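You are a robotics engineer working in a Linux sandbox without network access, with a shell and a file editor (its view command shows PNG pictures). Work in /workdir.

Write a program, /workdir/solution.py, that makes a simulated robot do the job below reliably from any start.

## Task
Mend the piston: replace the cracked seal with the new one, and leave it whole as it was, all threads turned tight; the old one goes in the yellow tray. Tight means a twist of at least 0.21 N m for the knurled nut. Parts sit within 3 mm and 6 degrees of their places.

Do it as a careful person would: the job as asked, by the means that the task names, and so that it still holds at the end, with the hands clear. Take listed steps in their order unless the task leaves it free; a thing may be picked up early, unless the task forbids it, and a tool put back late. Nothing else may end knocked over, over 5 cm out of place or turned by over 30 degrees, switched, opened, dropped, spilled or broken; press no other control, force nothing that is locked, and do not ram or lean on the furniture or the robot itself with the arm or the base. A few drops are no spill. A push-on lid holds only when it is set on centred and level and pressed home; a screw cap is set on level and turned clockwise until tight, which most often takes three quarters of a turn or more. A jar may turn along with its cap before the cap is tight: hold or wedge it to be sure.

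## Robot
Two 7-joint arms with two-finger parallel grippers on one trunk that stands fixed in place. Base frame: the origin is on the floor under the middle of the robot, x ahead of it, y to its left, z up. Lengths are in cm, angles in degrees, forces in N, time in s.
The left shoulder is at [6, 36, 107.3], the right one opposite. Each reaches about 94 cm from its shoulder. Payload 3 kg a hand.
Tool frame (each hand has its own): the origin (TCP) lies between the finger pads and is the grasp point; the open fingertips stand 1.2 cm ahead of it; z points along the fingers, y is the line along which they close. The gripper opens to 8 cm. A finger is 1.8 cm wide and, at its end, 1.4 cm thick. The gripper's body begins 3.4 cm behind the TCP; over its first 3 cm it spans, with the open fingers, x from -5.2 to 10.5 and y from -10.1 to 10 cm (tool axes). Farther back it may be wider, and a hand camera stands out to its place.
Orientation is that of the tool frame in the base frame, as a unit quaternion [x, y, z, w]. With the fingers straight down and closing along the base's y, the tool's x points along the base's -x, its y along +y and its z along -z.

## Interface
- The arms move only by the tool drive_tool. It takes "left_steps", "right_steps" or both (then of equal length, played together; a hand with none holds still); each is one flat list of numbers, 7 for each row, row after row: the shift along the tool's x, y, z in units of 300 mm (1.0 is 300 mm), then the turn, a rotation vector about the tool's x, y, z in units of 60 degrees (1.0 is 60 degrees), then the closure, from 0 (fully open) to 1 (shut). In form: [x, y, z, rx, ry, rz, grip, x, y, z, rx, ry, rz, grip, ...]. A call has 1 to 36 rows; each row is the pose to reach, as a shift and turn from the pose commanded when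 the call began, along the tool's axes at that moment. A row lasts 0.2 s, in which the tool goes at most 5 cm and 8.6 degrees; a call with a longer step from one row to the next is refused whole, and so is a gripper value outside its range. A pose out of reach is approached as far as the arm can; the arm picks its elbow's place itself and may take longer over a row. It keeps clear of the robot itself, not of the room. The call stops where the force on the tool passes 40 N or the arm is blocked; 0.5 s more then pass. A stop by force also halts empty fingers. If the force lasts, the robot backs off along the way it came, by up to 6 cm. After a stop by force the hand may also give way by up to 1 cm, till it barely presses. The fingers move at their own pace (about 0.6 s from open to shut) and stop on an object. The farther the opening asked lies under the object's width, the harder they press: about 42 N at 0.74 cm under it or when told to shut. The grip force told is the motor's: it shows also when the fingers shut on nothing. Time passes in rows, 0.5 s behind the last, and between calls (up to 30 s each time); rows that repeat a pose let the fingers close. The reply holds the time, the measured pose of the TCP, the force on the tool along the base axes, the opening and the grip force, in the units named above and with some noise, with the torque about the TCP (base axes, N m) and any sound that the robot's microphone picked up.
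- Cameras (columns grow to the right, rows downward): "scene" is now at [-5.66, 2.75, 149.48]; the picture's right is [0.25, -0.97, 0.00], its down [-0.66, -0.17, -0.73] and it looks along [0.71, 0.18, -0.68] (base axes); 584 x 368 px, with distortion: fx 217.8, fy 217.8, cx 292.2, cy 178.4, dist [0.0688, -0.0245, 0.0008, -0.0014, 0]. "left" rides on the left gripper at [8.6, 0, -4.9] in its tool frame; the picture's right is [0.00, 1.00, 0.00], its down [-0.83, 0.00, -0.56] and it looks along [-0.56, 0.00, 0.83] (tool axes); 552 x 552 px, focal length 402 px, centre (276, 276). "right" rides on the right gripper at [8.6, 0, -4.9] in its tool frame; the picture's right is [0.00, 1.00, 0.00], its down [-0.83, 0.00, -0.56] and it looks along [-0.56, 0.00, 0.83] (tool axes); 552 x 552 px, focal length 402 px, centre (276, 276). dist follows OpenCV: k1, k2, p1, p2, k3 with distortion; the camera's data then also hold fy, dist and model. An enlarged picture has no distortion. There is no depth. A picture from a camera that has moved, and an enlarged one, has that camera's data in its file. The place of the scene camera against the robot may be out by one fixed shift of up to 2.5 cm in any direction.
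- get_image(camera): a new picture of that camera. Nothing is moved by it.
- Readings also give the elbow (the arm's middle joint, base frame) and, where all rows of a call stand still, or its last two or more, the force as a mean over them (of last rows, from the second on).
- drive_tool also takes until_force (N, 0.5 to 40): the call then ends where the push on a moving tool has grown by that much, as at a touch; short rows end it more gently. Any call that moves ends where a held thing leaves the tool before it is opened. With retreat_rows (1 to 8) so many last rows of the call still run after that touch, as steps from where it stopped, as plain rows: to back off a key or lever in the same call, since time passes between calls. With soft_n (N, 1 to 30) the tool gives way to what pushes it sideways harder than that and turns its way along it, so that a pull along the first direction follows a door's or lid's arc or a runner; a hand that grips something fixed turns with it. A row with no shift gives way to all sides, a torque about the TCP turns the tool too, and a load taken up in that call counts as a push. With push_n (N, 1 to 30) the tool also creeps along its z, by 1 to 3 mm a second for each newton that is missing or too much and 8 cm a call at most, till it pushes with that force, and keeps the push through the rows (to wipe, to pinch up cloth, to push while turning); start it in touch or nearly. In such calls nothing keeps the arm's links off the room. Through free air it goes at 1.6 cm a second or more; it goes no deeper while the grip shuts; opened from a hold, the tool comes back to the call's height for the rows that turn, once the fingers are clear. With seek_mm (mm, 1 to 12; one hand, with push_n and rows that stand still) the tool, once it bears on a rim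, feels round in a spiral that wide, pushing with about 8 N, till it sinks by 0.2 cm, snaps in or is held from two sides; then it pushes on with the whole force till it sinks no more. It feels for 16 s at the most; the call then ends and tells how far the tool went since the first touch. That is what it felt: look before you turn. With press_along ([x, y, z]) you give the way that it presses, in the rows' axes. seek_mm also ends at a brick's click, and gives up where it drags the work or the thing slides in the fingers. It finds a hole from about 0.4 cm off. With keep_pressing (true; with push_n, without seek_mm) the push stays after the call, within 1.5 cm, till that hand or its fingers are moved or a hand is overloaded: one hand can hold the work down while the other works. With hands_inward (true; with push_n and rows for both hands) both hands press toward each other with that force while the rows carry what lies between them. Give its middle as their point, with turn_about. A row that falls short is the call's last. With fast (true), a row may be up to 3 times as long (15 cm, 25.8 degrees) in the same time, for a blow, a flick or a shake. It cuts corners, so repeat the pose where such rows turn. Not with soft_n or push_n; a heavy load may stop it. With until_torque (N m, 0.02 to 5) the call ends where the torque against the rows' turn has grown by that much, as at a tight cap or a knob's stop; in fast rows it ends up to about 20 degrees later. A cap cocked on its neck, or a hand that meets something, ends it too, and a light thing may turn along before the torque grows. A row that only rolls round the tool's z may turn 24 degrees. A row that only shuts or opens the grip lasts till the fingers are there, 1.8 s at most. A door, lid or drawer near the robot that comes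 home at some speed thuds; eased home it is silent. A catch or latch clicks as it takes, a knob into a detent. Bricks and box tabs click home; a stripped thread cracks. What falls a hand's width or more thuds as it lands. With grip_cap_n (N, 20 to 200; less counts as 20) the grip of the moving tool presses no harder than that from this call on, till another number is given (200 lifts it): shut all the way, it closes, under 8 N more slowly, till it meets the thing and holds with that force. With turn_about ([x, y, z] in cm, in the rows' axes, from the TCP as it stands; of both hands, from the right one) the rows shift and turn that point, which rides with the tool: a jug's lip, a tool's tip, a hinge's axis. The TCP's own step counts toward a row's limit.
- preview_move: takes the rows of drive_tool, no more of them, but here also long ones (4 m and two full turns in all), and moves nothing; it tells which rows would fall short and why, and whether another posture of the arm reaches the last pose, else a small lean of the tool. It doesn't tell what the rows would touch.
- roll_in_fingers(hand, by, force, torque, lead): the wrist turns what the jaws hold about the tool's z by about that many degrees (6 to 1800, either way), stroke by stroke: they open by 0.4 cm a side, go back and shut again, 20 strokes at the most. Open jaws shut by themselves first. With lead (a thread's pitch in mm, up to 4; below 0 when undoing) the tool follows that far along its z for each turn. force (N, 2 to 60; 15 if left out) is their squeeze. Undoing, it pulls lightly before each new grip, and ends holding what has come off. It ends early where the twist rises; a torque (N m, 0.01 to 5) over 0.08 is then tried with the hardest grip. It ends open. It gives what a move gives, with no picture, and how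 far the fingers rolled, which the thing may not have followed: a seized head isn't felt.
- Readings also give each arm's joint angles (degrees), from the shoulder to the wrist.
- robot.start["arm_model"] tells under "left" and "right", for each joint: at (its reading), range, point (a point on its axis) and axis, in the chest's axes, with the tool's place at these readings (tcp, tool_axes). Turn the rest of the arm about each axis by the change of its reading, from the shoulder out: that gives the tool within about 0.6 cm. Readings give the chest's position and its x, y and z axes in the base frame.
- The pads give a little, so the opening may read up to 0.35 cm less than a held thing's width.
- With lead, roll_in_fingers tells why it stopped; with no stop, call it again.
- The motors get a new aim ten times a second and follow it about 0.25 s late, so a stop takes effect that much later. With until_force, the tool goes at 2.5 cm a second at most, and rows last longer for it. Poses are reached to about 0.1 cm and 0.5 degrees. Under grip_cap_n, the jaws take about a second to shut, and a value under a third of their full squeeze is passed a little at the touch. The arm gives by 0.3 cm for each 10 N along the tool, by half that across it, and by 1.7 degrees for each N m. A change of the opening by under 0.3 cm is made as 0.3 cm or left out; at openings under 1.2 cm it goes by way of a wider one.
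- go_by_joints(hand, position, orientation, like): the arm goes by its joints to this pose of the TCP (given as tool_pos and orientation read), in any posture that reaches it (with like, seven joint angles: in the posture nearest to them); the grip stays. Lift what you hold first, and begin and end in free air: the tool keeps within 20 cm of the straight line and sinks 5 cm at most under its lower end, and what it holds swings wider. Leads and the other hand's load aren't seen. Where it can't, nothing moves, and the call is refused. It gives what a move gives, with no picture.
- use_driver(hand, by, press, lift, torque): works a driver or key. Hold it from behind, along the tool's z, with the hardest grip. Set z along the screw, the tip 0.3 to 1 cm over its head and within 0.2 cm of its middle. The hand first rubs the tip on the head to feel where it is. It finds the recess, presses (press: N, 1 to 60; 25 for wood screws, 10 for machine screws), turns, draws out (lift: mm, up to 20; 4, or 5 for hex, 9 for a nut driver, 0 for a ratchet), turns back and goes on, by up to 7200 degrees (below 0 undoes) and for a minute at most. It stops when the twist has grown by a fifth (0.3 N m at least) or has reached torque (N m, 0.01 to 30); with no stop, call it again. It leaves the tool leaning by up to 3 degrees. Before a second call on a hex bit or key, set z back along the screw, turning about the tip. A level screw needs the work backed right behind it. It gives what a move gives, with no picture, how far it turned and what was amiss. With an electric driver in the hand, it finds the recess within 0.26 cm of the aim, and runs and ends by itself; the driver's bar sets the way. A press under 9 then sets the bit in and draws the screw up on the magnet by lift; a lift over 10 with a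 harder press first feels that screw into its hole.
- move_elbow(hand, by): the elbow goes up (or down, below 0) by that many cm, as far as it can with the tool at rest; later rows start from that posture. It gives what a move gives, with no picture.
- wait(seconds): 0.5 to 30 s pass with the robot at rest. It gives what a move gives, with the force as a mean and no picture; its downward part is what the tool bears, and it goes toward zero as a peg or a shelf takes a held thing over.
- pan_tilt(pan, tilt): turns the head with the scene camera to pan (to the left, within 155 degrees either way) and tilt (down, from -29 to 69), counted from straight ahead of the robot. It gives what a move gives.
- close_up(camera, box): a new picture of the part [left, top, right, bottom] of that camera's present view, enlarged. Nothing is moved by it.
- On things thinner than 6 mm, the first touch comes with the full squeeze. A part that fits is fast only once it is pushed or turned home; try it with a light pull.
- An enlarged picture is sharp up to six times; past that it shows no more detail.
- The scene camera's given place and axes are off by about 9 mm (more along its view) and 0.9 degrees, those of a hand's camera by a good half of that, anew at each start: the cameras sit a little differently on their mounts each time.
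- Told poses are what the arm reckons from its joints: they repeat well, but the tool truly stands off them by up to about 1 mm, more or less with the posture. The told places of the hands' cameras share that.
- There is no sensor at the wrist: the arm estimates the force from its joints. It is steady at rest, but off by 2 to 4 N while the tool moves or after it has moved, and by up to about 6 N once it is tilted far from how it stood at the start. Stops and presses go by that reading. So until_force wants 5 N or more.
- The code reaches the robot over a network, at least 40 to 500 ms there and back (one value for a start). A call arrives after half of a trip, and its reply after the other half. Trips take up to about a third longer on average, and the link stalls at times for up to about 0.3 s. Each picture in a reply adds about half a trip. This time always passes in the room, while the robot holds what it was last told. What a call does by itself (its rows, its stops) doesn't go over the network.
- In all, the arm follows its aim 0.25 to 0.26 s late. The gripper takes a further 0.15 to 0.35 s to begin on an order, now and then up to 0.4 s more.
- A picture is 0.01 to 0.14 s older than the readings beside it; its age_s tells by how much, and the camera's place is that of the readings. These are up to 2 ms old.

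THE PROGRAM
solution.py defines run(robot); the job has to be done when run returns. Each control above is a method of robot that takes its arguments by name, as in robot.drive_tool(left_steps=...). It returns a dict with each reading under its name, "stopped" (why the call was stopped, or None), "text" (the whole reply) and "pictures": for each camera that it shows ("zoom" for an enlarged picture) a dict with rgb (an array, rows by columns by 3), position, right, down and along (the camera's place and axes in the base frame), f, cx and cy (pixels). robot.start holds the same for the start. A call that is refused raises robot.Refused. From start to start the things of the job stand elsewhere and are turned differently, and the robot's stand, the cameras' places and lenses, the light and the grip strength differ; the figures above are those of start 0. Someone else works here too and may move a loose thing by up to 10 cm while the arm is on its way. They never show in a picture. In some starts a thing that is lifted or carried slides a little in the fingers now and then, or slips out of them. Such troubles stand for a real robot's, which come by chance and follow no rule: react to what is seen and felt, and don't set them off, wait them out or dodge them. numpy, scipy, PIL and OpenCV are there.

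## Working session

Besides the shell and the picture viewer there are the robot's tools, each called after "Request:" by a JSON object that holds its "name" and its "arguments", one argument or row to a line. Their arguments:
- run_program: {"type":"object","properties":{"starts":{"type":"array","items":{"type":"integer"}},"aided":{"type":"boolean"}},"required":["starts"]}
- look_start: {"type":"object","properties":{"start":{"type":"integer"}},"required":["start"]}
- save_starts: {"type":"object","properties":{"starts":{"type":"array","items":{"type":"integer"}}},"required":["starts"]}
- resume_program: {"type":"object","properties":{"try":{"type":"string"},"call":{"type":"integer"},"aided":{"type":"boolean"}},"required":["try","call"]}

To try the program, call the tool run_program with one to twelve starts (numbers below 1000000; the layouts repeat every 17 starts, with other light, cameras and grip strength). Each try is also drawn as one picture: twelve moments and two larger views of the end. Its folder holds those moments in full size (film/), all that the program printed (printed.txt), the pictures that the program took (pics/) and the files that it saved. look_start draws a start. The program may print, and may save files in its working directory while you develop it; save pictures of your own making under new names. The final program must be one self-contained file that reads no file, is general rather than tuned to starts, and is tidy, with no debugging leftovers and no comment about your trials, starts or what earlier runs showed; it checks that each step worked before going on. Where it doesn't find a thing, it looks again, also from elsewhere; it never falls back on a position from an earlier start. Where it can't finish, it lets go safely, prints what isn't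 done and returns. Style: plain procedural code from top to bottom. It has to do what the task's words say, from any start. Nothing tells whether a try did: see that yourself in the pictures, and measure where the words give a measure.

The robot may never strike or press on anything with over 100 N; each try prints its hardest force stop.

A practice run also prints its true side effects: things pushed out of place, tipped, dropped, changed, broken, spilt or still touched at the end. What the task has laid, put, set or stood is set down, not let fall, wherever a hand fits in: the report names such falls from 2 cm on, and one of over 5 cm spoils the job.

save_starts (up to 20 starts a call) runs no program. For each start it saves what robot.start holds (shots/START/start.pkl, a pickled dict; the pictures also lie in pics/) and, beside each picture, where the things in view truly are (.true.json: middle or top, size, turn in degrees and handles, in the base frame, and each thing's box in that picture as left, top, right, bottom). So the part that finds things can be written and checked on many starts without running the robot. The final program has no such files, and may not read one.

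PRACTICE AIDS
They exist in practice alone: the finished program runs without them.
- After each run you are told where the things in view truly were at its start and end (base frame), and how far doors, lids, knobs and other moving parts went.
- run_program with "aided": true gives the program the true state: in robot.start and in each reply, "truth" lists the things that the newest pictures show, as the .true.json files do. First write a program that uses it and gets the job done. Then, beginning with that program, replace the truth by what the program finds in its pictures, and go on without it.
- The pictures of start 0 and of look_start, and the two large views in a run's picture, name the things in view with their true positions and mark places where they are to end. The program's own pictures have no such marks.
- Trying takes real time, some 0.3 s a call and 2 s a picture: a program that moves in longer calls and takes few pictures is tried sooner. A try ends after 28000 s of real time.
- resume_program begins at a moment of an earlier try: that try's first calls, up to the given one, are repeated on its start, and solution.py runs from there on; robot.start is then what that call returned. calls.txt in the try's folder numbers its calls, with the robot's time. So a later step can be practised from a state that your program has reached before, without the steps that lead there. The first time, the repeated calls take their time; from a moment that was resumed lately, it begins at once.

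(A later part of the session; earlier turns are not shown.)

```bash
cd /workdir && sed -n 420,900p dev/main.py
```

```text
        if score.max() > best.score:
            best = SimpleNamespace(floor=ground.reshape(-1, 3)[score.argmax()], heading=heading,
                                   score=score.max())
    return best


def over_tray(tray, points):
    """How far the points lie outside the tray's outline; below zero within it."""
    axes = np.array([along(tray.heading), along(tray.heading + 90)])
    return (np.abs((points - tray.floor) @ axes.T) - TRAY_SIZE / 2).max(-1)


def stereo_points(views, table):
    """Points on whatever stands on the table, by sweeping a level plane through the views."""
    def lens(view):
        cx, cy = view.centre - 0.5
        return np.array([[view.focal, 0, cx], [0, view.focal, cy], [0, 0, 1]]) @ view.axes

    def local_mean(image):
        return cv2.blur(image, (9, 9))

    first = views[0]
    images = [smoothed(view, 0.8)[:, :, 1:].mean(2) for view in views]
    seen = images[0][:FINGER_ROW]
    mean = local_mean(seen)
    spread = local_mean(seen * seen) - mean * mean
    drops = 1 / np.linspace(1 / (first.eye[2] - table + 2), 1 / (first.eye[2] - table - 18), 70)
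    likeness = np.ones((len(drops),) + seen.shape, np.float32)
    for layer, drop in zip(likeness, drops):
        for view, image in zip(views[1:], images[1:]):
            plane = np.eye(3) - np.outer(first.eye - view.eye, UP) / drop
            other = cv2.warpPerspective(image, lens(view) @ plane @ np.linalg.inv(lens(first)),
                                        seen.shape[::-1], flags=cv2.INTER_LINEAR | cv2.WARP_INVERSE_MAP)
            other_mean = local_mean(other)
            both = (spread + local_mean(other * other) - other_mean * other_mean) / 2
            np.minimum(layer, (local_mean(seen * other) - mean * other_mean) / (both + 1e-5), out=layer)
    index, best = likeness.argmax(0), likeness.max(0)
    far = np.abs(np.arange(len(drops))[:, None, None] - index) > 5
    sure = (best > 0.78) & (best > np.where(far, likeness, -1).max(0) + 0.1) & (spread > 1.5e-4)
    _, labels, stats, _ = cv2.connectedComponentsWithStats(sure.astype(np.uint8))
    rows, columns = np.nonzero(sure & (stats[labels, cv2.CC_STAT_AREA] >= 30))
    rays = np.c_[columns, rows, np.ones(len(rows))] @ np.linalg.inv(lens(first)).T
    points = first.eye - rays * (drops[index[rows, columns]] / rays[:, 2])[:, None]
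    cells, counts = np.unique(np.round(points / 0.7), axis=0, return_counts=True)
    points = 0.7 * cells[counts >= 6]
    return points[points[:, 2] > table + 0.9]


def clearance(points, tcp, axes, opening):
    """The least gap between the points and the hand while it comes straight down to a pose."""
    fingers = ((-FINGER_WIDTH / 2, -opening / 2 - 1.8, -3.4),
               (FINGER_WIDTH / 2, opening / 2 + 1.8, FINGERTIP))
    points = points[level_distance(points, tcp) < 22]
    if len(points) < 3:
        return 10.0
    local = (points - tcp - np.array([0, 2, 4.5, 8, 12])[:, None, None] * UP) @ axes
    gaps = np.full(len(points), 10.0)
    for low, high in HAND_BOXES + [fingers]:
        outside = np.maximum(np.array(low) - local, local - np.array(high))
        gap = np.linalg.norm(np.maximum(outside, 0), axis=2) + np.minimum(outside.max(2), 0)
        gaps = np.minimum(gaps, gap.min(0))
    return np.partition(gaps, 2)[2]


def righting_tilt(axis):
    """The hand's tilt that stands a held part upright, given its axis in the tool's axes."""
    return np.degrees(np.arctan2(-axis[0], -axis[2]))


def plan_approach(job, tcp, opening, points, tilts=(0, 9, 17, -12, -24, -36), axis=UP):
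    """The tool axes that reach tcp with much room around the hand and little strain on the arm.

    The jaws close across the axis of the part there, from a tilt that lets the hand right it.
    """
    present = swing_of(job, job.axes) if job.held else 0
    best = SimpleNamespace(axes=None, room=-np.inf, score=-np.inf)
    for tilt in tilts:
        for swing in np.sign(job.shoulder[1]) * np.arange(-180, SWING + 1, 10):
            axes = tool_axes(heading_to(tcp - job.shoulder) + swing, tilt)
            wrist = tcp - 21 * axes[:, 2] - job.shoulder
            reach = np.linalg.norm(wrist - 8.8 * unit(wrist - axes[:, 2] * (wrist @ axes[:, 2])))
            righting = righting_tilt(axis @ axes)
            strain = (0.003 * abs(swing - present) + 0.02 * max(0, abs(swing) - SWING)
                      + 0.04 * abs(tilt) + 0.4 * max(0, reach - ARM_REACH + 2)
                      + 0.07 * abs(righting - np.clip(righting, *TILT_RANGE)))
            if reach > ARM_REACH or abs(axis @ axes[:, 1]) > 0.1 or 2.0 - strain < best.score:
                continue
            room = clearance(points, tcp, axes, opening)
            score = min(room, 2.0) + 3 * min(room - 0.4, 0) - strain
            if score > best.score:
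                best = SimpleNamespace(axes=axes, room=room, score=score)
    return best


# ---------------------------------------------------------------- moving and looking

def tool_axes(heading, tilt=0.0):
    """Fingers down with the camera looking toward heading; tilt points them that way, too."""
    turn = Rotation.from_euler("ZY", [heading, -tilt], degrees=True)
    return turn.as_matrix() @ np.diag([-1.0, 1.0, -1.0])


def level(axes):
    return tool_axes(heading_to(-axes[:, 0]))


def swing_of(job, axes):
    """The hand's heading against the arm's, counted within the wrist's range."""
    lowest = -180 - 45 * np.sign(job.shoulder[1])
    return (heading_to(-axes[:, 0]) - job.heading - lowest) % 360 + lowest


def read(job, reply):
    job.reply = reply
    job.tcp = np.array(reply[job.hand + "_tool_pos"], float)
    job.axes = Rotation.from_quat(reply[job.hand + "_orientation"]).as_matrix()
    dbg_truth(job, reply)  #DBG
    txt = [l.split("; the comm")[0][:200] for l in reply["text"].split("\n") if l and not l.startswith(("left_", "right_", "chest", "head", "clock", "truth", "stops so far", "hardest")) and "joints allow" not in l]  #DBG
    np.set_printoptions(precision=2, suppress=True, linewidth=200); builtins.print("%6.1f" % reply["clock"], job.hand[0], job.tcp, "sw %.0f" % swing_of(job, job.axes), "el", reply[job.hand + "_elbow"], reply[job.hand + "_joint angles"], "F", reply[job.hand + "_ft_force"], "T", reply[job.hand + "_wrist_torque"], "w", reply[job.hand + "_gripper_width"], reply[job.hand + "_finger_force"], (reply["stopped"] or "")[:60], file=open("trace.txt", "a"))  #DBG
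    if txt or getattr(job, "loud", 0): dbg(job, "    @", job.tcp, "F", reply[job.hand + "_ft_force"], "Tz", reply[job.hand + "_wrist_torque"][2], "w", reply[job.hand + "_gripper_width"], reply[job.hand + "_finger_force"], txt, dbg_news(job))  #DBG
    return reply["stopped"]


def drive(job, rows, **options):
    """Play rows of (shift, turn) in the tool's axes. Gives the reason if the call was stopped."""
    steps = [float(value) for shift, turn in rows
             for value in (*np.divide(shift, 30), *np.divide(turn, 60), 1 - job.opening / 8)]
    return read(job, job.robot.drive_tool(**{job.hand + "_steps": steps}, **options))


def set_jaws(job, opening):
    job.opening = opening
    return drive(job, [(np.zeros(3), np.zeros(3))])


def roll(job, clockwise, step=23.5, **options):
    count = int(np.ceil(abs(clockwise) / step))
    return drive(job, [(np.zeros(3), UP * clockwise * (row + 1) / count) for row in range(count)],
                 **options)


def move(job, tcp, axes=None, step=4.0, **options):
    """Go straight to a pose. Gives the reason if the move was stopped."""
    axes = job.axes if axes is None else axes
    for _ in range(6):
        swing = np.radians(swing_of(job, axes) - swing_of(job, job.axes)) * UP
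        rest = (Rotation.from_rotvec(-swing) * Rotation.from_matrix(axes @ job.axes.T)).as_rotvec()
        angle = np.degrees(np.linalg.norm(swing) + np.linalg.norm(rest))
        count = int(max(1, np.ceil(np.linalg.norm(tcp - job.tcp) / step), np.ceil(angle / 7.5)))
        rows = []
        for row in range(min(count + 1, MOST_ROWS)):
            share = min(1, (row + 1) / count)
            turn = Rotation.from_rotvec(share * swing) * Rotation.from_rotvec(share * rest)
            rows.append((share * (tcp - job.tcp) @ job.axes, turn.as_rotvec(True) @ job.axes))
        stopped = drive(job, rows, **options)
        if stopped or count < MOST_ROWS:
            return stopped
    return "the pose is out of reach"


def travel(job, tcp, axes=None, step=4.0):
    """A move through free air. Only a part that shifts in the jaws may interrupt it."""
    for _ in range(4):
        stopped = move(job, tcp, axes, step)
        if not stopped:
            return
        if "left the tool" not in stopped:
            break
    raise Unfinished("the arm was stopped on its way: " + stopped)


def settle(job, tcp, axes, tolerance=0.06):
    """Go to a pose nearby and take up what error is left."""
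    for _ in range(3):
        travel(job, tcp, axes, step=1.5)
        if level_distance(job.tcp, tcp) < tolerance:
            return


def square_arm(job):
    """Go above the piston and bring the elbow, which drifts sideways, back over the arm's line."""
    tcp, axes = job.piston + 14 * UP, tool_axes(job.heading)
    travel(job, tcp, axes)
    _, lift, swivel, bend, _, pitch, _ = job.reply[job.hand + "_joint angles"]
    if abs(swivel) > 8:
        turn = job.heading * job.robot.start["arm_model"][job.hand]["axis"][0][2]
        read(job, job.robot.go_by_joints(
            hand=job.hand, position=tcp.tolist(), like=[float(turn), lift, 0, bend, 0, pitch, 0],
            orientation=Rotation.from_matrix(axes).as_quat().tolist()))
        dbg(job, "squared", swivel, job.reply[job.hand + "_joint angles"], job.tcp - tcp)  #DBG


def at_height(place, height):
    return np.array([place[0], place[1], height])


def rise(job):
    """Go straight up until the hand and what it holds are clear of the piston."""
    height = job.piston[2] + HOVER
    if job.tcp[2] < height - 0.5:
        travel(job, at_height(job.tcp, height), step=2.0)


def hover(job, place, axes):
    """Go above a place. The hand does its wide turns above the piston, where there is room."""
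    rise(job)
    height, step = job.piston[2] + HOVER, 1.5 if job.held else 3.0
    if abs(swing_of(job, axes) - swing_of(job, job.axes)) > 20:
        if level_distance(job.tcp, job.piston) > 2:
            travel(job, at_height(job.piston, height), level(job.axes), step)
        travel(job, at_height(job.piston, height), level(axes))
    travel(job, at_height(place, height), axes, step)


def lower(job, tcp, axes, beyond=0.0):
    """Go down to tcp, or to a touch up to beyond below it. Gives the height left over tcp."""
    for goal, step, force in ((0.7, 0.5, 9), (-beyond, 0.15, 6)):
        for _ in range(4):
            height = job.tcp[2]
            if height < tcp[2] + goal + 0.05:
                break
            if not move(job, tcp + goal * UP, axes, step, until_force=force):
                break
            if (job.tcp[2] > height - 0.15 or job.tcp[2] < tcp[2] + 0.15
                    or (job.held and not holds(job, job.held))):
                return job.tcp[2] - tcp[2]
    return job.tcp[2] - tcp[2]


def picture(job):
    reply = job.robot.get_image(camera=job.hand)
    dbg_truth(job, reply)  #DBG
    return make_view(reply["pictures"][job.hand], job.white, job.mount)


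def note_camera(job):
    """Take a picture, and note where the hand's camera sits in the tool's axes."""
    view = picture(job)
    job.camera = turned(view, job.axes)
    job.camera.eye = (view.eye - job.tcp) @ job.axes
    return view


def close_up(job, place, radius):
    """An enlarged picture from the hand's camera of what lies within radius of a place."""
    camera, place = job.camera, (place - job.tcp) @ job.axes
    depth = max(5.0, (place - camera.eye) @ camera.axes[2])
    size = min(camera.rgb.shape[:2])
    side = int(np.clip(2.2 * radius * camera.focal / depth, size / 6, size))
    left, top = np.clip(project(camera, place) - side / 2, 0, size - side).astype(int).tolist()
    reply = job.robot.close_up(camera=job.hand, box=[left, top, left + side, top + side])
    dbg_truth(job, reply)  #DBG
    return make_view(reply["pictures"]["zoom"], job.white, job.mount)


def measure(job, part, guess, span, most_lean=30):
    """How the hand's camera sees a part that is within span of the guess; None if it does not."""
    view = close_up(job, guess, part.width / 2 + span + 0.6)
    found = fit_part(view, part, guess, span, most_lean)
    n = dbg_draw(job, view, part.rings, found.place, found.lean, "%s %.2f" % (part.name, found.quality))  #DBG
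    dbg(job, "  fit", n, part.name, found.place, "off", found.place - guess, "lean", found.degrees, "q", found.quality, dbg_news(job))  #DBG
    return found if found.quality > 0.35 else None


def holds(job, part):
    for _ in range(2):
        width = job.reply[job.hand + "_gripper_width"]
        force = job.reply[job.hand + "_finger_force"]
        if force > 1.2 and (part.soft or abs(width - part.width) < 0.4):
            return True
        read(job, job.robot.wait(seconds=0.7))
    dbg(job, "NOT HELD", part.name, width, force)  #DBG
    return False


def grip(job, part):
    """Shut the jaws on a part, a second time if they are stopped. Gives whether it is held."""
    if set_jaws(job, part.squeeze):
        set_jaws(job, part.opening)
        set_jaws(job, part.squeeze)
    dbg(job, "gripped", part.name, job.tcp, job.reply[job.hand + "_gripper_width"], job.reply[job.hand + "_finger_force"], dbg_news(job))  #DBG
    return holds(job, part)


# ---------------------------------------------------------------- finding the work

def use_arm(job, hand):
    job.hand = hand
    job.shoulder = np.add(job.reply["chest position"],
                          job.robot.start["arm_model"][hand]["point"][0])
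    read(job, job.reply)


def draw_back(job, hand):
    use_arm(job, hand)
    travel(job, job.shoulder * [1, 0.83, 1] + [30, 0, 9], tool_axes(-10 * np.sign(job.shoulder[1])))


def navy_patches(view):
    """The middles of the dark blue patches in a view, the lowest first."""
    _, _, stats, middles = cv2.connectedComponentsWithStats(
        (colour_map(view, "navy") > 0.4).astype(np.uint8))
    areas = stats[:, cv2.CC_STAT_AREA]
    return sorted(middles[(areas >= 8) & (areas < 1500)], key=lambda middle: -middle[1])


def spot_piston(job):
    """Rough places of the piston from the head's camera, which looks around until it shows."""
    rings = VISE + piston_rings([OLD_SEAL, DISC, NUT])
    middle = np.array([60.0, 0.0, USUAL_TABLE_HEIGHT + PISTON_OVER_TABLE])
    pan, tilt = job.reply["head pan, tilt"]
    for attempt, turn in enumerate((0, 0, 35, -35)):
        if attempt == 1:
            draw_back(job, "left")
            draw_back(job, "right")
        if turn:
            job.robot.pan_tilt(pan=pan + turn, tilt=tilt)
        view = make_view(job.robot.get_image(camera="scene")["pictures"]["scene"])
        size = np.array(view.rgb.shape[1::-1])
        for patch in navy_patches(view)[:12]:
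            corner = np.clip(patch - [0, 6] - size / 12, 0, size - size // 6).astype(int)
            reply = job.robot.close_up(camera="scene", box=np.r_[corner, corner + size // 6].tolist())
            zoom = make_view(reply["pictures"]["zoom"])
            place, score = search_level([zoom], rings, middle, 68)
            dbg(job, "scene", patch, place, score)  #DBG
            if score > 0.2:
                yield place


def sight_piston(job):
    """Bring the nearer hand before the piston and find it with that hand's camera."""
    rings = piston_rings([OLD_SEAL, DISC, NUT])
    for place in spot_piston(job):
        near, far = ("left", "right") if place[1] > 0 else ("right", "left")
        draw_back(job, far)
        use_arm(job, near)
        job.heading = heading_to(place - job.shoulder)
        travel(job, place + 23 * UP - 12 * along(job.heading), tool_axes(job.heading))
        job.white = None
        view = note_camera(job)
        job.white = view.white
        place, score = search_level([view], rings, place, 12)
        found = fit(close_up(job, place + UP, 5), rings, place, 1.5)
        dbg(job, "sight", place, score, found.place, found.quality, job.white)  #DBG
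        if found.quality > 0.35:
            job.piston = found.place
            job.heading = heading_to(job.piston - job.shoulder)
            return
    raise Unfinished("the piston was not found")


def solve_mount(job, sightings, height=None):
    """The piston's place and the camera's mount that make all the sightings agree."""
    def errors(x):
        rows = [x[3:6] / 0.6, x[6:] / 0.01]
        for view, place in sightings:
            seen = Rotation.from_rotvec(x[6:]).apply(view.axes @ (place - view.eye))
            miss = view.eye + (seen + x[3:6]) @ view.axes - x[:3]
            ray, distance = unit(place - view.eye), np.linalg.norm(seen)
            deep = ray * (ray @ miss)
            rows.append((miss - deep) / (0.02 + 0.001 * distance)
                        + deep / (0.02 + 0.0004 * distance ** 2))
        if height is not None:
            rows.append([(x[2] - height) / 0.04])
        return np.concatenate(rows)

    result = least_squares(errors, np.r_[job.piston, np.zeros(6)], loss="soft_l1", f_scale=2.0)
    job.piston, job.mount = result.x[:3], result.x[3:]
    job.table = job.piston[2] - PISTON_OVER_TABLE
    dbg(job, "mount", job.piston, job.mount[:3], np.degrees(job.mount[3:]), result.fun[6:].std(), dbg_news(job))  #DBG


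def calibrate(job):
    """Look at the piston from several sides and touch its top, to learn how the camera sits."""
    rings = piston_rings([OLD_SEAL, DISC, NUT])
    sightings = []
    square_arm(job)
    for back, left, height, swing, tilt in ((10, 9, 20, 0, 0), (10, -9, 20, 0, 0), (5, 0, 8, 0, 18),
                                            (0, 0, 7, 45, 0), (0, 0, 7, 90, 0), (2, 0, 12, 0, 0),
                                            (0, 0, 7, -90, 0), (0, 0, 7, -45, 0), (0, 0, 7, 0, 0)):
        offset = height * UP - back * along(job.heading) + left * along(job.heading + 90)
        travel(job, job.piston + offset, tool_axes(job.heading + swing, tilt))
        view = close_up(job, job.piston + 1.5 * UP, 4.4)
        found = fit(view, rings, job.piston, 1.8)
        n = dbg_draw(job, view, rings, found.place, found.lean, "cal %.2f" % found.quality)  #DBG
        dbg(job, "  cal", n, found.place, found.quality)  #DBG
        if found.quality > 0.35:
            sightings.append((view, found.place))
    if len(sightings) < 6:
        raise Unfinished("the piston could not be measured")
    solve_mount(job, sightings)
    axes, contact = tool_axes(job.heading), job.piston + (PISTON_TOP + FINGERTIP) * UP
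    set_jaws(job, 1.6)
    for _ in range(3):
        travel(job, contact + 0.8 * UP, axes)
        miss = lower(job, contact - 0.7 * UP, axes) - 0.7
        dbg(job, "touch", job.tcp, miss)  #DBG
        if abs(miss) < 0.6:
            solve_mount(job, sightings, job.piston[2] + miss)
            rise(job)
            note_camera(job)
            return
    raise Unfinished("the piston's top was not felt where it was seen")


def survey(job, middle, turn=0):
    """Photograph the table around middle in sets of three views, and map what stands on it."""
    rise(job)
    heading = heading_to(middle) + turn
    station = at_height(middle, job.table + 30) - 21 * along(heading)
    travel(job, at_height(job.tcp, job.table + 20) - 4 * along(heading))
    job.views, job.fresh = [], True
    for side in (24, -24):
        views = []
        for offset in (np.zeros(3), 5 * along(heading + side + 90), 4 * along(heading + side) + 3 * UP):
            travel(job, station + offset, tool_axes(heading + side, 14))
            views.append(picture(job))
        job.views.append(views)
    job.first_views = job.first_views or job.views
    square_arm(job)
    points = np.vstack([stereo_points(views, job.table) for views in job.views])
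    tall = points[(points[:, 2] > job.table + 3) & (level_distance(points, job.piston) > 5)]
    pairs = cKDTree(tall).query_pairs(9, output_type="ndarray")
    between = 1.2 * np.unique(np.round(tall[pairs[::7]].mean(1) / 1.2), axis=0)
    column = [circle(2.1, height, 16) + job.piston for height in np.arange(-7, PISTON_TOP, 0.8)]
    job.points = np.vstack([points, between, *column])
    dbg(job, "survey", middle, len(points), len(between), dbg_news(job))  #DBG
    job.ns = getattr(job, "ns", 0) + 1; pickle.dump(dict(points=job.points, views=[[{k: v for k, v in vars(w).items() if k != "cache"} for w in vs] for vs in job.views], piston=job.piston, shoulder=job.shoulder, table=job.table), open("survey%d.pkl" % job.ns, "wb"))  #DBG


def searches(job):
    """The views of the last survey, then those of new surveys from here and from elsewhere.

    Once things have moved the last survey is passed over, unless the hand is busy with a part.
    """
    if job.fresh or job.held:
        yield job.views
    left = along(heading_to(job.piston) + 90)
    for aside, turn in ((0, 0), (10, -30), (-10, 30)):
        survey(job, job.piston + aside * left, turn)
        yield job.views


def likely_places(job, part):
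    """Where a part may lie on the table: where it was left, else where the surveys suggest it."""
    if part.name in job.left_at:
        yield job.left_at.pop(part.name)
        job.fresh = False
    middle = at_height(job.piston, job.table + part.rest)
    for sets in searches(job):
        taken = np.array([job.piston, *job.left_at.values()])
        place, score = max((search_level(views[:2], part.rings, middle, 36, taken) for views in sets),
                           key=lambda result: result[1])
        dbg(job, "find", part.name, place, score, dbg_news(job))  #DBG
        if score > 0.33:
            yield place
        dbg(job, "changes", np.array(changes(job, sets)).tolist())  #DBG
        yield from (place for place in changes(job, sets) if level_distance(taken, place).min() > 2.5)


def locate_tray(job):
    for sets in searches(job):
        tray = find_tray(job, sets[0] + sets[1], job.piston)
        dbg(job, "tray", tray.floor, tray.heading, tray.score, dbg_news(job))  #DBG
        if tray.score > 0.55:
            return tray
    raise Unfinished("the yellow tray was not found")


def bare_radius(view, spot):
    """How far around a spot a view shows nothing but table. Soft shadows do not count."""
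    if "bare" not in view.cache:
        edges = np.linalg.norm(edge_map(view, 1.5), axis=2)
        view.cache["bare"] = colour_map(view, "table") * (edges < 0.6)
    radii = np.arange(0.2, 6.5, 0.15)
    rings = spot + radii[:, None, None] * circle(1, 0, 80)
    bare = (sample(view.cache["bare"], project(view, rings)) > 0.5).mean(1) > 0.96
    return radii[np.argmin(np.r_[bare[:-1], False])]


def free_spot(job, part):
```

```bash
cd /workdir && sed -n 900,1400p dev/main.py
```

```text
def free_spot(job, part):
    """A bare spot near the piston with room for the hand, and tool axes that right the held part."""
    tilt = np.clip(righting_tilt(job.grasp_axis), *TILT_RANGE)
    spots = lattice((18, 18, 0), (1.5, 1.5, 1)).reshape(-1, 3) + at_height(job.piston, job.table)
    for sets in searches(job):
        options = []
        for spot in spots:
            radius = min(max(bare_radius(view, spot) for view in sets[0] + sets[1]),
                         np.partition(level_distance(job.points, spot), 2)[2])
            margin = min(radius - part.width / 2, 3.0)
            if margin > 1.7:
                plan = plan_approach(job, spot + (part.rest + part.grasp) * UP, part.opening,
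                                     job.points, [tilt])
                if plan.room > 0.5:
                    options.append((margin + plan.score - 0.1 * level_distance(spot, job.piston),
                                    spot, plan.axes))
        if options:
            dbg(job, "spot", len(options), *[(round(o[0], 2), o[1], round(swing_of(job, o[2])), round(clearance(job.points, o[1] + (part.rest + part.grasp) * UP, o[2], part.opening), 2)) for o in [max(options, key=lambda option: option[0])]])  #DBG
            return max(options, key=lambda option: option[0])[1:]
    raise Unfinished("there is no free spot for the %s" % part.name)


# ---------------------------------------------------------------- handling parts

def note_grasp(job, part, found):
    """Note that the hand holds a part, and where its middle and its axis are in the tool's axes."""
    job.held = part
    job.grasp, job.grasp_axis = (found.place - job.tcp) @ job.axes, found.axis @ job.axes


def let_go(job, opening):
    set_jaws(job, opening)
    job.held = None
    rise(job)


def lose(job, part):
    """Give up on a part that is not where it was thought to be. It has to be looked for anew."""
    let_go(job, part.opening)
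    job.fresh = False
    return False


def on_table(job, part, guess, span):
    """How a part is seen on the table near a guess, whichever way it lies; None if it is not."""
    found = measure(job, part, guess, span, part.most_lean)
    if found and -0.45 < found.place[2] - resting_height(part, found.axis) - job.table < 2.5:
        return found
    return None


def without(job, part, middle, axis):
    """The mapped points less those on a part that lies on the table."""
    return job.points[(level_distance(job.points, middle) > part.width / 2 + 0.9)
                      | (job.points[:, 2] > middle[2] + resting_height(part, axis) + 1.4)]


def grasp_point(part, middle, axis, axes):
    """The TCP that holds a lying part with the fingertips just clear of the ground."""
    corner = FINGER_WIDTH / 2 * abs(axes[2, 0]) - FINGERTIP * (1 + axes[2, 2])
    return middle + max(0.3, part.rest + part.grasp + corner - resting_height(part, axis)) * UP


def go_over(job, part, middle, axis=UP, **options):
    """Go over a part on the table, turned as is best for taking it. Gives those axes, or None."""
    plan = plan_approach(job, grasp_point(part, middle, axis, tool_axes(0)), part.opening,
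                         without(job, part, middle, axis), axis=axis, **options)
    dbg(job, "plan", part.name, middle, axis, "room", plan.room, None if plan.axes is None else (round(swing_of(job, plan.axes)), round(righting_tilt(UP @ plan.axes))))  #DBG
    if plan.room > -0.6:
        hover(job, middle, plan.axes)
    return plan.axes if plan.room > -0.6 else None


def find_part(job, part):
    """Look closely at the likely places of a part until it is seen. Gives it and the tool's axes."""
    for place in likely_places(job, part):
        axes = go_over(job, part, place)
        found = None if axes is None else on_table(job, part, place, 2.0)
        if found and level_distance(found.place, place) > 0.8:
            axes = go_over(job, part, found.place)
        if found and axes is not None and lower(job, found.place + 4.3 * UP, axes) < 0.3:
            found = on_table(job, part, found.place, 1.0)
            if found and found.degrees > LEANING:
                axes = go_over(job, part, found.place, found.axis, tilts=(0, 16, -15, -30, *TILT_RANGE))
            if found and axes is not None:
                return found, axes
    raise Unfinished("the %s was not found within reach" % part.name)


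def pick_up(job, part):
    """Find a part on the table, take it and lift it clear. Gives whether it is held, upright.

    A part that lay askew, or had to be taken at a slant, is only set down again on a free spot.
    """
    job.opening = part.opening
    found, axes = find_part(job, part)
    tcp = grasp_point(part, found.place, found.axis, axes)
    if lower(job, tcp + 3.5 * UP, axes) > 0.3:
        return lose(job, part)
    settle(job, tcp + 2.0 * UP, axes)
    if lower(job, tcp, axes) > 0.4 or not grip(job, part):
        return lose(job, part)
    note_grasp(job, part, found)
    job.points = without(job, part, found.place, found.axis)
    rise(job)
    if not holds(job, part):
        return lose(job, part)
    if found.degrees > LEANING or abs(righting_tilt(job.grasp_axis)) > 20:
        set_aside(job, part)
    return job.held is part


def set_down(job, part, place, axes, opening):
    """Lower the held part onto the surface at place. Gives whether the hand is rid of it."""
    tcp = place + resting_height(part, axes @ job.grasp_axis) * UP - axes @ job.grasp
    travel(job, at_height(tcp, job.tcp[2]), axes)
    tcp[2] = max(tcp[2], place[2] + FINGERTIP + 0.15)
    left = lower(job, tcp, axes, beyond=0.5)
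    dbg(job, "set down", part.name, job.tcp, left, dbg_news(job))  #DBG
    if left > 1.5 and holds(job, part):
        rise(job)
        return False
    let_go(job, opening)
    return True


def set_aside(job, part):
    """Put the held part on a free spot of the table. Gives whether it is then seen there."""
    for _ in range(5):
        spot, axes = free_spot(job, part)
        hover(job, spot, level(axes))
        if not holds(job, part):
            return lose(job, part)
        job.points = np.vstack([job.points, spot + circle(part.width / 2, 1.2, 16)])
        free = bare_radius(picture(job), spot) > part.width / 2 + 1.5
        dbg(job, "free", free, "tilt", righting_tilt(UP @ axes), "for", righting_tilt(job.grasp_axis))  #DBG
        if free and set_down(job, part, spot, axes, part.opening):
            hover(job, spot, level(axes))
            found = on_table(job, part, spot + part.rest * UP, 2.0)
            if found is None:
                return lose(job, part)
            job.left_at[part.name] = found.place
            return True
    raise Unfinished("the %s could not be set down" % part.name)


def on_piston(job, part):
    """How a part is seen on the piston, seated or not; None if two views do not show it."""
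    swing = np.clip(swing_of(job, job.axes), -60, 60)
    for turn in (0, -np.copysign(50, swing)):
        hover(job, job.piston, tool_axes(job.heading + swing + turn))
        found = measure(job, part, job.piston + (part.seat + 0.5) * UP, 1.2, 45 if part.soft else 0)
        if (found and level_distance(found.place, job.piston) < 1.3
                and found.place[2] > job.piston[2] + part.seat - 0.3):
            return found
    return None


def seated(job, part, found, tolerance=0.15):
    return (found is not None and level_distance(found.place, job.piston) < 0.2
            and found.degrees < 4 and abs(found.place[2] - job.piston[2] - part.seat) < tolerance)


def grip_on_piston(job, part, found, depth=0.0):
    """Take hold of a part on the piston, depth lower than usual. Gives whether it is held."""
    tcp, axes = found.place + (part.grasp - depth) * UP, job.axes
    job.opening = part.opening
    if found.degrees > LEANING:
        axes = plan_approach(job, tcp, part.opening, np.zeros((0, 3)), [0], found.axis).axes
        hover(job, job.piston, axes)
    settle(job, at_height(tcp, job.piston[2] + PISTON_TOP + 1.5), axes)
    if lower(job, tcp, axes) < 0.3 and grip(job, part):
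        note_grasp(job, part, found)
        return True
    let_go(job, part.opening)
    return False


def draw_off(job, part):
    """Lift the held part straight off the stud. Gives whether it is still held."""
    for _ in range(4):
        if not move(job, job.piston + HOVER * UP, step=0.5, until_force=20):
            break
    dbg(job, "drawn off", part.name, job.tcp, job.reply[job.hand + "_gripper_width"], job.reply[job.hand + "_finger_force"], dbg_news(job))  #DBG
    return (job.tcp[2] > job.piston[2] + HOVER - 0.5 and holds(job, part)) or lose(job, part)


def unscrew_nut(job, found):
    """Turn the nut until a light pull lifts it. The hand ends holding it."""
    start, height = tool_axes(job.heading - SWING), found.place[2] + NUT.grasp
    highest = job.piston[2] + STUD_TOP - 0.5 + NUT.rest + NUT.grasp
    job.opening = NUT.opening
    hover(job, job.piston, start)
    for stroke in range(30):
        settle(job, at_height(job.piston, height), start, tolerance=0.12)
        if not grip(job, NUT):
            break
        roll(job, -2 * SWING)
        height = min(height + PITCH * 2 * SWING / 360, highest)
        dbg(job, "unscrew", stroke, job.tcp, job.reply[job.hand + "_elbow"], job.reply[job.hand + "_joint angles"][6], dbg_news(job))  #DBG
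        if (height > job.piston[2] + NUT.seat + NUT.grasp + 0.5
                and not move(job, job.tcp + 0.5 * UP, step=0.25, until_force=7)):
            note_grasp(job, NUT, SimpleNamespace(place=job.tcp - NUT.grasp * UP, axis=UP))
            return True
        set_jaws(job, NUT.opening)
        roll(job, 2 * SWING)
    let_go(job, NUT.opening)
    return False


def lift_off(job, part, found):
    """Take a part that is on the piston and lift it clear. Gives whether it is held."""
    gripped = unscrew_nut(job, found) if part is NUT else grip_on_piston(job, part, found)
    return gripped and draw_off(job, part)


def take_off(job, part):
    """Take the nut or the disc off the piston and set it aside."""
    for _ in range(5):
        found = on_piston(job, part)
        if found is None or (lift_off(job, part, found) and set_aside(job, part)):
            return
    raise Unfinished("the %s would not come off" % part.name)


def tray_approach(job, tray):
    """Where in the tray to set the old seal down, in its middle if there is room, and the tool axes."""
    rim = lattice((7.5, 7.5, 0), (0.3, 0.3, 1)).reshape(-1, 3) + tray.floor
    rim = rim[np.abs(over_tray(tray, rim) + 0.15) < 0.15] + (TRAY_RIM - TRAY_FLOOR) * UP
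    others = job.points[(over_tray(tray, job.points) > 1) | (job.points[:, 2] > job.table + 3.2)]
    plans = []
    for shift in (0, 2.2, -2.2):
        place = tray.floor + shift * along(tray.heading)
        plan = plan_approach(job, place + (OLD_SEAL.rest + OLD_SEAL.grasp) * UP, OLD_SEAL.width,
                             np.vstack([others, rim]))
        dbg(job, "tray plan", place, tray.heading, "room", plan.room, None if plan.axes is None else (round(swing_of(job, plan.axes)), round(np.degrees(np.arccos(min(1, -plan.axes[2, 2]))))))  #DBG
        plans.append((plan.room, place, plan.axes))
        if plan.room > 0.3:
            break
    room, place, axes = max(plans, key=lambda plan: plan[0])
    if room < -1.0:
        raise Unfinished("the tray is out of reach")
    return place, axes


def lay_in_tray(job, tray):
    """Carry the held old seal to the tray and set it down. Gives whether it is then seen there."""
    for _ in range(6):
        place, axes = tray_approach(job, tray)
        hover(job, place, axes)
        if not holds(job, OLD_SEAL):
            return False
        seen = find_tray(job, [picture(job)], place)
        dbg(job, "tray seen", seen.floor, seen.heading, seen.score, dbg_news(job))  #DBG
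        shift = seen.floor - tray.floor
        turn = abs((seen.heading - tray.heading + 90) % 180 - 90)
        if seen.score < 0.4:
            set_aside(job, OLD_SEAL)
            return False
        if np.linalg.norm(shift) > 0.8 or turn > 12:
            job.points = job.points[(over_tray(tray, job.points) > 1)
                                    | (job.points[:, 2] > job.table + 3.2)]
            tray = seen
        elif set_down(job, OLD_SEAL, place + shift, axes, OLD_SEAL.width + 0.6):
            view = picture(job)
            middle, score = search_level([view], OLD_SEAL.rings, seen.floor + OLD_SEAL.rest * UP, 4)
            seen = find_tray(job, [view], place)
            dbg(job, "in tray", seen.floor, seen.score, middle, score, over_tray(seen, middle), dbg_news(job))  #DBG
            return seen.score > 0.4 and score > 0.3 and over_tray(seen, middle) < -2.0
    raise Unfinished("the old seal could not be set down in the tray")


def discard_old_seal(job):
    for _ in range(6):
        tray = locate_tray(job)
        found = on_piston(job, OLD_SEAL)
        if found:
            hover(job, job.piston, level(tray_approach(job, tray)[1]))
            held = grip_on_piston(job, OLD_SEAL, found, depth=0.6) and draw_off(job, OLD_SEAL)
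        else:
            held = pick_up(job, OLD_SEAL)
        if held:
            if lay_in_tray(job, tray):
                return
            lose(job, OLD_SEAL)
    raise Unfinished("the old seal did not get into the tray")


def measure_held(job, part):
    found = measure(job, part, job.tcp + job.axes @ job.grasp, 0.8)
    if found:
        note_grasp(job, part, found)
    return found


def centre_held(job, part, height):
    """Level the held part and bring it onto the piston's axis at a height. Gives the tool's axes."""
    found = measure_held(job, part)
    if found is None:
        return None
    axes = job.axes
    if found.degrees > 1.0:
        axes = Rotation.from_rotvec(found.degrees * unit(np.cross(found.axis, UP)), True).as_matrix() @ axes
    settle(job, job.piston + height * UP - axes @ job.grasp, axes)
    return axes


def slide_on(job, part):
    """Bring the held part down the stud as far as it goes without turning. Gives whether it did."""
    hover(job, job.piston, job.axes)
    if not holds(job, part):
        return False
    entry = (SPIGOT_TOP if part.soft else STUD_TOP) + part.rest
    goal = entry - 0.6 if part is NUT else part.seat
    if part.soft:
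        # The seal is squeezed oval until it is around the stud, so it is measured there.
        axes = job.axes
        settle(job, at_height(job.piston - axes @ job.grasp, job.tcp[2]), axes)
        if lower(job, job.piston + (entry + 1.0) * UP - axes @ job.grasp, axes) > 0.4:
            return False
    axes = centre_held(job, part, entry + 0.5)
    if axes is None:
        return False
    tcp = job.piston + goal * UP - axes @ job.grasp
    left = lower(job, tcp, axes, beyond=0.3)
    dbg(job, "slid", part.name, job.tcp, left, dbg_news(job))  #DBG
    if left > 0.3 and holds(job, part):
        drive(job, [(np.zeros(3), np.zeros(3))] * 3, push_n=10, seek_mm=4,
              press_along=(-UP @ job.axes).tolist())
        dbg(job, "sought", part.name, job.tcp, job.tcp[2] - tcp[2], dbg_news(job))  #DBG
        left = lower(job, at_height(job.tcp, tcp[2]), axes, beyond=0.3)
        dbg(job, "slid", part.name, job.tcp, left, dbg_news(job))  #DBG
        found = measure_held(job, part)
        if found:
            left = found.place[2] - job.piston[2] - goal
    return left < 0.3 and holds(job, part)


def twist(job, clockwise):
    """Roll the hand a little, and give the torque against it once it is at rest."""
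    roll(job, clockwise)
    return job.reply[job.hand + "_wrist_torque"][2]


def tighten_nut(job):
    """Twist the nut in small steps with the full grip. Gives whether it was felt to be tight."""
    idle = np.mean([twist(job, 3) for _ in range(5)])
    set_jaws(job, NUT.squeeze)
    felt, best = [0.0] * 3, 0.0
    while len(felt) < 45 and best < FINGER_TIGHT:
        felt.append(twist(job, 2) - idle)
        best = max(best, np.mean(felt[-4:]))
    dbg(job, "tighten", round(best, 2), idle, np.array(felt[3:]), dbg_news(job))  #DBG
    return best > TIGHT_ENOUGH


def screw_on_nut(job):
    """Run the nut down with a light grip, then tighten it. Gives whether it is tight."""
    start = tool_axes(job.heading + SWING)
    middle, heights = job.tcp + job.axes @ job.grasp, [np.inf, np.inf]
    set_jaws(job, NUT.width - 0.3)
    if job.axes[2, 2] < -0.998:
        roll(job, swing_of(job, job.axes) + SWING + 1, until_torque=0.25)
    for stroke in range(30):
        set_jaws(job, NUT.opening)
        job.held = None
        if job.axes[2, 2] < -0.998:
            roll(job, swing_of(job, job.axes) - SWING - 1)
        settle(job, at_height(job.piston, middle[2] + NUT.grasp), start, tolerance=0.12)
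        found = measure(job, NUT, middle, 0.5, most_lean=0)
        if found is None or level_distance(found.place, job.piston) > 0.4:
            found = on_piston(job, NUT)
            if found is None or level_distance(found.place, job.piston) > 0.4:
                return False
            hover(job, job.piston, start)
            settle(job, at_height(job.piston, found.place[2] + NUT.grasp), start, tolerance=0.12)
        middle = found.place
        heights.append(middle[2])
        if seated(job, NUT, found, tolerance=0.25) and heights[-3] - heights[-1] < 0.04:
            roll(job, 40)
            settle(job, at_height(job.piston, job.tcp[2]), job.axes, tolerance=0.1)
            if tighten_nut(job):
                return True
            heights = [np.inf, np.inf]
        else:
            set_jaws(job, NUT.width - 0.3)
            roll(job, 2 * SWING, until_torque=0.25)
            dbg(job, "screw", stroke, middle[2] - job.piston[2] - NUT.seat, swing_of(job, job.axes), job.reply[job.hand + "_finger_force"], dbg_news(job))  #DBG
    return False


def put_on(job, part):
    """Fetch a part and seat it on the piston; the nut is also turned tight."""
    found = None
    for _ in range(9):
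        if not (lift_off(job, part, found) if found else pick_up(job, part)):
            found = found and on_piston(job, part)
            continue
        fast = part is not NUT
        if slide_on(job, part):
            fast = fast or screw_on_nut(job)
            let_go(job, part.opening)
        elif holds(job, part):
            rise(job)
            set_aside(job, part)
        else:
            lose(job, part)
        found = on_piston(job, part)
        if fast and seated(job, part, found):
            return
    raise Unfinished("the %s could not be seated" % part.name)


def withdraw(job):
    """Set down whatever is still held and take the hand away from the work."""
    if job.piston is None:
        return
    if job.held:
        try:
            rise(job)
            set_aside(job, job.held)
        except Unfinished:
            lower(job, at_height(job.tcp, job.table + FINGERTIP), job.axes)
    let_go(job, max(job.opening, 5.6))
    travel(job, job.tcp + 14 * UP - 12 * along(job.heading), tool_axes(job.heading))


def run(robot):
    job = SimpleNamespace(robot=robot, reply=robot.start, opening=8.0, heading=0.0, piston=None,
                          mount=np.zeros(6), held=None, fresh=False, first_views=None, left_at={})
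    steps = [("find the piston", sight_piston), ("measure the piston", calibrate),
             ("map the table", lambda job: survey(job, job.piston)),
             ("take off the nut", lambda job: take_off(job, NUT)),
             ("take off the crown disc", lambda job: take_off(job, DISC)),
             ("lay the old seal in the tray", discard_old_seal),
             ("fit the new seal", lambda job: put_on(job, NEW_SEAL)),
             ("refit the crown disc", lambda job: put_on(job, DISC)),
             ("refit and tighten the nut", lambda job: put_on(job, NUT))]
    try:
        while steps:
            dbg(job, "==", steps[0][0])  #DBG
            steps[0][1](job)
            steps.pop(0)
        print("Done: the piston has its new seal and is tight; the old seal is in the tray.")
    except (Unfinished, robot.Refused) as trouble:
        print("Stopped: %s. Not done: %s." % (trouble, "; ".join(name for name, _ in steps)))
    try:
        withdraw(job)
    except (Unfinished, robot.Refused) as trouble:
        print("The hand could not be taken clear: %s." % trouble)
    dbg(job, "END", dbg_news(job))  #DBG
```

```bash
cd /workdir && cat /tmp/t.py; echo ------; cat dev/t30.py; echo ------; cat dev/t31.py; echo -----; cat /tmp/exp.py; echo ----; cat dev/restore.py; echo ----; cat dev/drops.py; ls runs | tail -30
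```

```text
import sys; sys.path.insert(0,'dev')
from t30 import *
import glob
i=dict([x for x in items if x['run']=='022_start117'][0])
ims=[]
for rings in ([(0.43, 0.9, -1.0, -0.6, 0, None), (0.43, 1.46, -0.6, 0.6, 0.08, "steel")],
              [(0.43, 0.9, -1.0, -0.52, 0.08, None), (0.43, 1.46, -0.6, 0.6, 0.08, "steel")],
              [(0.43, 0.9, -1.0, -0.55, 0.05, None), (0.43, 1.46, -0.6, 0.6, 0.08, "steel")],
              [(0.43, 0.95, -1.0, -0.55, 0.05, None), (0.43, 1.46, -0.6, 0.6, 0.08, "steel")],):
    NUT.rings=rings
    for pic in ('169','173'):
        i['pic']='runs/025_start117/pics/%s_zoom'%pic; v=view_of(i)
        for lean in (np.eye(3),np.diag([1.,-1,-1])):
            f=fit(v,rings,np.array([73.1,15.3,74.8]),1.0,lean); print(rings[0],pic,f.place,'%.1f %.2f'%(f.degrees,f.quality))
        ims.append(draw(v,rings,f,'%.2f'%f.quality))
sheet(ims[1::2]+ims[::2],'/tmp/m.png',4,420)
------
import sys, pickle, json, time
sys.path.insert(0,'dev')
import main
from main import *
from PIL import Image
np.set_printoptions(precision=2,suppress=True,linewidth=200)
P={p.name:p for p in (NUT,DISC,OLD_SEAL,NEW_SEAL)}
items=pickle.load(open('dev/ds.pkl','rb'))
def view_of(i):
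    j=json.load(open(i['pic']+'.json')); j['rgb']=np.array(Image.open(i['pic']+'.png').convert('RGB'))
    return make_view(j,i['white'],i['mount'])
def draw(view,rings,f,tag):
    im=view.rgb[:,:,::-1].copy(); pts,_=outline(rings,(view.eye-f.place)@f.lean)
    for u,v in project(view,pts@f.lean.T+f.place)-0.5: cv2.circle(im,(int(np.clip(u,-99,999)*16),int(np.clip(v,-99,999)*16)),20,(0,255,0),-1,cv2.LINE_AA,4)
    for k,t in enumerate(tag.split('\n')): cv2.putText(im,t,(4,30+32*k),0,1.0,(0,255,255),2)
    return im
def sheet(ims,out,cols=5,size=320):
    ims=[cv2.resize(i,(size,size),interpolation=cv2.INTER_AREA) for i in ims]
    while len(ims)%cols: ims.append(ims[0]*0)
    cv2.imwrite(out,np.vstack([np.hstack(ims[i:i+cols]) for i in range(0,len(ims),cols)]))
def span_of(i):
    d=level_distance(i['guess'],i['piston'])
    return 1.5 if d>3 else 1.2 if abs(i['guess'][2]-i['piston'][2]-P[i['part']].seat+P[i['part']].rest-0.5)<0.02 else 0.8
def refit(v,i):
    p=P[i['part']]
    return fit_part(v,p,i['guess']+p.rest*UP,span_of(i),p.most_lean if span_of(i)==1.5 else 45 if p.soft else 15)
if __name__=='__main__':
    ims=[]
    for a in sys.argv[1:]:
        run,ns=a.split(':')
        for i in items:
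            if i['run']==run and str(i['n']) in ns.split(','):
                v=view_of(i); p=P[i['part']]; t=time.time()
                f=refit(v,i)
                print(run,i['n'],i['part'],'old',i['base']+p.rest*UP,i['lean'],i['q'],'new',f.place,'%.1f %.3f'%(f.degrees,f.quality),'t %.1f'%(time.time()-t))
                ims.append(draw(v,p.rings,f,'%s:%d %s\n%.0f deg q%.2f'%(run[9:],i['n'],p.name,f.degrees,f.quality)))
    sheet(ims,'/tmp/m.png')
------
import sys; sys.path.insert(0,'dev')
from t30 import *
from multiprocessing import Pool
cv2.setNumThreads(1)
def one(i):
    f=refit(view_of(i),i); return f.place,f.degrees,f.quality
if __name__=='__main__':
    t=time.time()
    with Pool(2) as p: R=p.map(one,items,8)
    pickle.dump(R,open('/tmp/R.pkl','wb')); print(time.time()-t)
    for part in P:
        q=np.array([r[2] for i,r in zip(items,R) if i['part']==part]); print(part,np.histogram(q,np.arange(0,0.81,0.05))[0])
    for i,(pl,d,q) in zip(items,R):
        p=P[i['part']]; dv=pl-i['base']-p.rest*UP
        if (0.28<q<0.47) or (i['q']>0.48 and (np.abs(dv).max()>0.12 or d>5 or q<0.47)):
            print(i['run'],i['n'],i['part'],span_of(i),'old q %.2f'%i['q'],'new %.2f'%q,'deg %.0f'%d,'dv',dv,'z %.2f'%pl[2])
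-----
def run(robot):
    job=restore(robot)
    try:
        for _ in range(6):
            if pick_up(job,NUT): break
        print("held",job.held and job.held.name)
        if job.held: print(slide_on(job,NUT)); let_go(job,NUT.opening)
    except Unfinished as e: print(e)
    dbg_truth(job,robot.get_image(camera=job.hand)); dbg(job,"END",dbg_news(job))
----
import sys,re,pickle,base64,zlib
# restore.py RUN exp.py : solution.py = main + job rebuilt from that run's log + experiment
run,exp=sys.argv[1:3]
log=open('/workdir/runs/%s/out.txt'%run).read().split('\n')
g=re.findall(r'\[(.*?)\]',[l for l in log if ' mount [' in l][-1])
white=re.findall(r'\[(.*?)\]',[l for l in log if ' sight [' in l][-1])[-1]
hand={'l':'left','r':'right'}[open('/workdir/runs/%s/trace.txt'%run).read().strip().split('\n')[-1].split()[1]]
f=lambda s:[float(x) for x in s.split()]
head='''
def restore(robot):
    job = SimpleNamespace(robot=robot, reply=robot.start, opening=8.0, heading=0.0, piston=None, mount=np.zeros(6), held=None, first_views=None, fresh=False, left_at={})
    job.hand=%r; job.shoulder=np.array([6,36 if job.hand=="left" else -36,107.3]); job.piston=np.array(%r); job.table=job.piston[2]-PISTON_OVER_TABLE
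    job.heading=heading_to(job.piston-job.shoulder); job.white=np.array(%r,np.float32); job.mount=np.r_[%r,np.radians(%r)]
    read(job, robot.wait(seconds=0.5)); job.opening=5.6; job.points=np.zeros((0,3)); note_camera(job)
    try:
        d=pickle.load(open(%r,'rb')); job.first_views=job.views=[[SimpleNamespace(cache={},**w) for w in vs] for vs in d['views']]; job.points=d['points']
    except OSError as e: print('no pickle',e)
    return job
'''%(hand,f(g[0]),f(white),f(g[1]),f(g[2]),'/workdir/runs/%s/survey1.pkl'%run)
open('/workdir/solution.py','w').write(open('/workdir/dev/main.py').read()+head+open(exp).read())
----

# ---- practice only: open the jaws on purpose in some carrying moves
_drive = drive
_rng = np.random.default_rng()
_count = {}
P_DROP, MAX_DROPS = 0.22, {"nut": 3, "crown disc": 2, "old seal": 1, "new seal": 1}
def drive(job, rows, **options):
    part = job.held
    far = np.linalg.norm(rows[-1][0]) > 1.5
    high = part and max(job.tcp[2], job.tcp[2] + (job.axes @ rows[-1][0])[2]) > job.piston[2] + 5.5
    if high and far and "push_n" not in options and _count.get(part.name, 0) < MAX_DROPS[part.name] and _rng.random() < P_DROP:
        z = [job.tcp[2] + (job.axes @ r[0])[2] for r in rows]
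        ks = [k for k in range(len(rows)) if z[k] > job.piston[2] + 3.5]
        k = max(0, int(_rng.choice(ks)) - 1)
        _count[part.name] = _count.get(part.name, 0) + 1
        rows = rows[:k + 4]
        steps = [float(v) for i, (shift, turn) in enumerate(rows) for v in (*np.divide(shift, 30), *np.divide(turn, 60), 1 - (job.opening if i < k else part.opening + 0.5) / 8)]
        read(job, job.robot.drive_tool(**{job.hand + "_steps": steps}))
        _drive(job, [(np.zeros(3), np.zeros(3))] * 8)
        dbg_truth(job, job.robot.get_image(camera=job.hand))
        key = {"nut": "knu", "crown disc": "bra", "old seal": "cra", "new seal": "new"}[part.name]
        t = job.T.get(key)
        dbg(job, "DROP", part.name, "from", job.tcp - job.piston, "to", np.array(t[0]) - at_height(job.piston, job.table), t[1], "tilt", t[2])
        return "stopped: the held thing left the tool"
    return _drive(job, rows, **options)
019_start108
019_start109
019_start110
019_start111
019_start112
019_start113
019_start114
019_start115
019_start116
020_start105
021_start53
022_start117
022_start118
022_start119
022_start120
022_start121
022_start122
022_start123
022_start124
022_start125
022_start126
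022_start127
022_start128
023_start117
024_start110
024_start122
024_start125
024_start16
025_start117
026_start117
```

```bash
cd /workdir && cat runs/026_start117/out.txt | cut -c1-220 | head -40; ls runs/026_start117/pics | head -50
```

```text
 192.9 squared -28.5 [11.9, 33.8, -2.3, 87.3, 1.4, 58.9, -0.7] [ 0.    0.01 -0.02]
 192.9 survey [75.31 23.64 81.58] 2054 409 {'new': ([67.9, 20.1, 74.5], 132.0, 0), 'bra': ([75.3, 23.7, 83.1], -45.0, 0), 'knu': ([73.1, 15.3, 74.8], 119.0, 180), 'cra': ([75.3, 23.7, 82.1], -45.0, 0), 'tra': ([84.0, 6.3
 192.9 find nut [73.06 15.39 74.98] 0.512 
 192.9 plan nut [73.06 15.39 74.98] [0. 0. 1.] room 0.379 (63, 0)
 203.1   fit 1 nut [73.14 15.39 74.5 ] off [ 0.08  0.   -0.48] lean 2.196 q 0.428 
 203.1 changes [[72.56, 15.14, 74.98], [85.81, 24.39, 74.98]]
 203.1 plan nut [72.56 15.14 74.98] [0. 0. 1.] room 0.051 (53, 0)
 209.8   fit 2 nut [73.46 15.6  74.63] off [ 0.9   0.46 -0.35] lean 27.766 q 0.473 
 209.8 plan nut [85.81 24.39 74.98] [0. 0. 1.] room 0.538 (-158, -12)
 225.2   fit 3 nut [85.49 24.06 75.72] off [-0.32 -0.33  0.74] lean 0.613 q 0.071 
 248.6 survey [72.32 33.18 81.58] 2055 549 
 248.6 find nut [72.56 15.89 74.98] 0.478 
 248.6 plan nut [72.56 15.89 74.98] [0. 0. 1.] room 0.783 (83, 9)
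 259.1   fit 4 nut [73.18 15.57 74.41] off [ 0.62 -0.32 -0.57] lean 8.338 q 0.409 
 259.1 changes []
 277.2 survey [78.3  14.1  81.58] 1926 226 
 277.2 find nut [73.06 15.39 74.98] 0.382 
 277.2 plan nut [73.06 15.39 74.98] [0. 0. 1.] room 1.121 (93, 9)
 288.2   fit 5 nut [73.1  15.32 74.74] off [ 0.04 -0.07 -0.24] lean 2.736 q 0.417 
 299.1   fit 6 nut [73.07 15.36 74.9 ] off [-0.03  0.04  0.16] lean 1.724 q 0.391 
 306.8 gripped nut [73.01 15.36 75.55] 2.81 32.2 {'knu': ([73.0, 15.3, 74.8], 119.0, 180)}
 311.0   fit 7 nut [75.36 24.12 86.72] off [-0.01  0.44 -0.78] lean 2.745 q 0.342 {'knu': ([75.3, 23.6, 87.4], 119.0, 180)}
 313.0 END {'knu': ([75.3, 23.7, 84.4], 118.0, 180)}
148_left.json
148_left.png
152_left.json
152_left.png
154_left.json
154_left.png
157_left.json
157_left.png
159_left.json
159_left.png
161_left.json
161_left.png
163_left.json
163_left.png
169_zoom.json
169_zoom.png
171_zoom.json
171_zoom.png
177_zoom.json
177_zoom.png
182_left.json
182_left.png
184_left.json
184_left.png
186_left.json
186_left.png
189_left.json
189_left.png
191_left.json
191_left.png
193_left.json
193_left.png
198_zoom.json
198_zoom.png
201_left.json
201_left.png
203_left.json
203_left.png
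205_left.json
205_left.png
208_left.json
208_left.png
210_left.json
210_left.png
212_left.json
212_left.png
217_zoom.json
217_zoom.png
220_zoom.json
220_zoom.png
```

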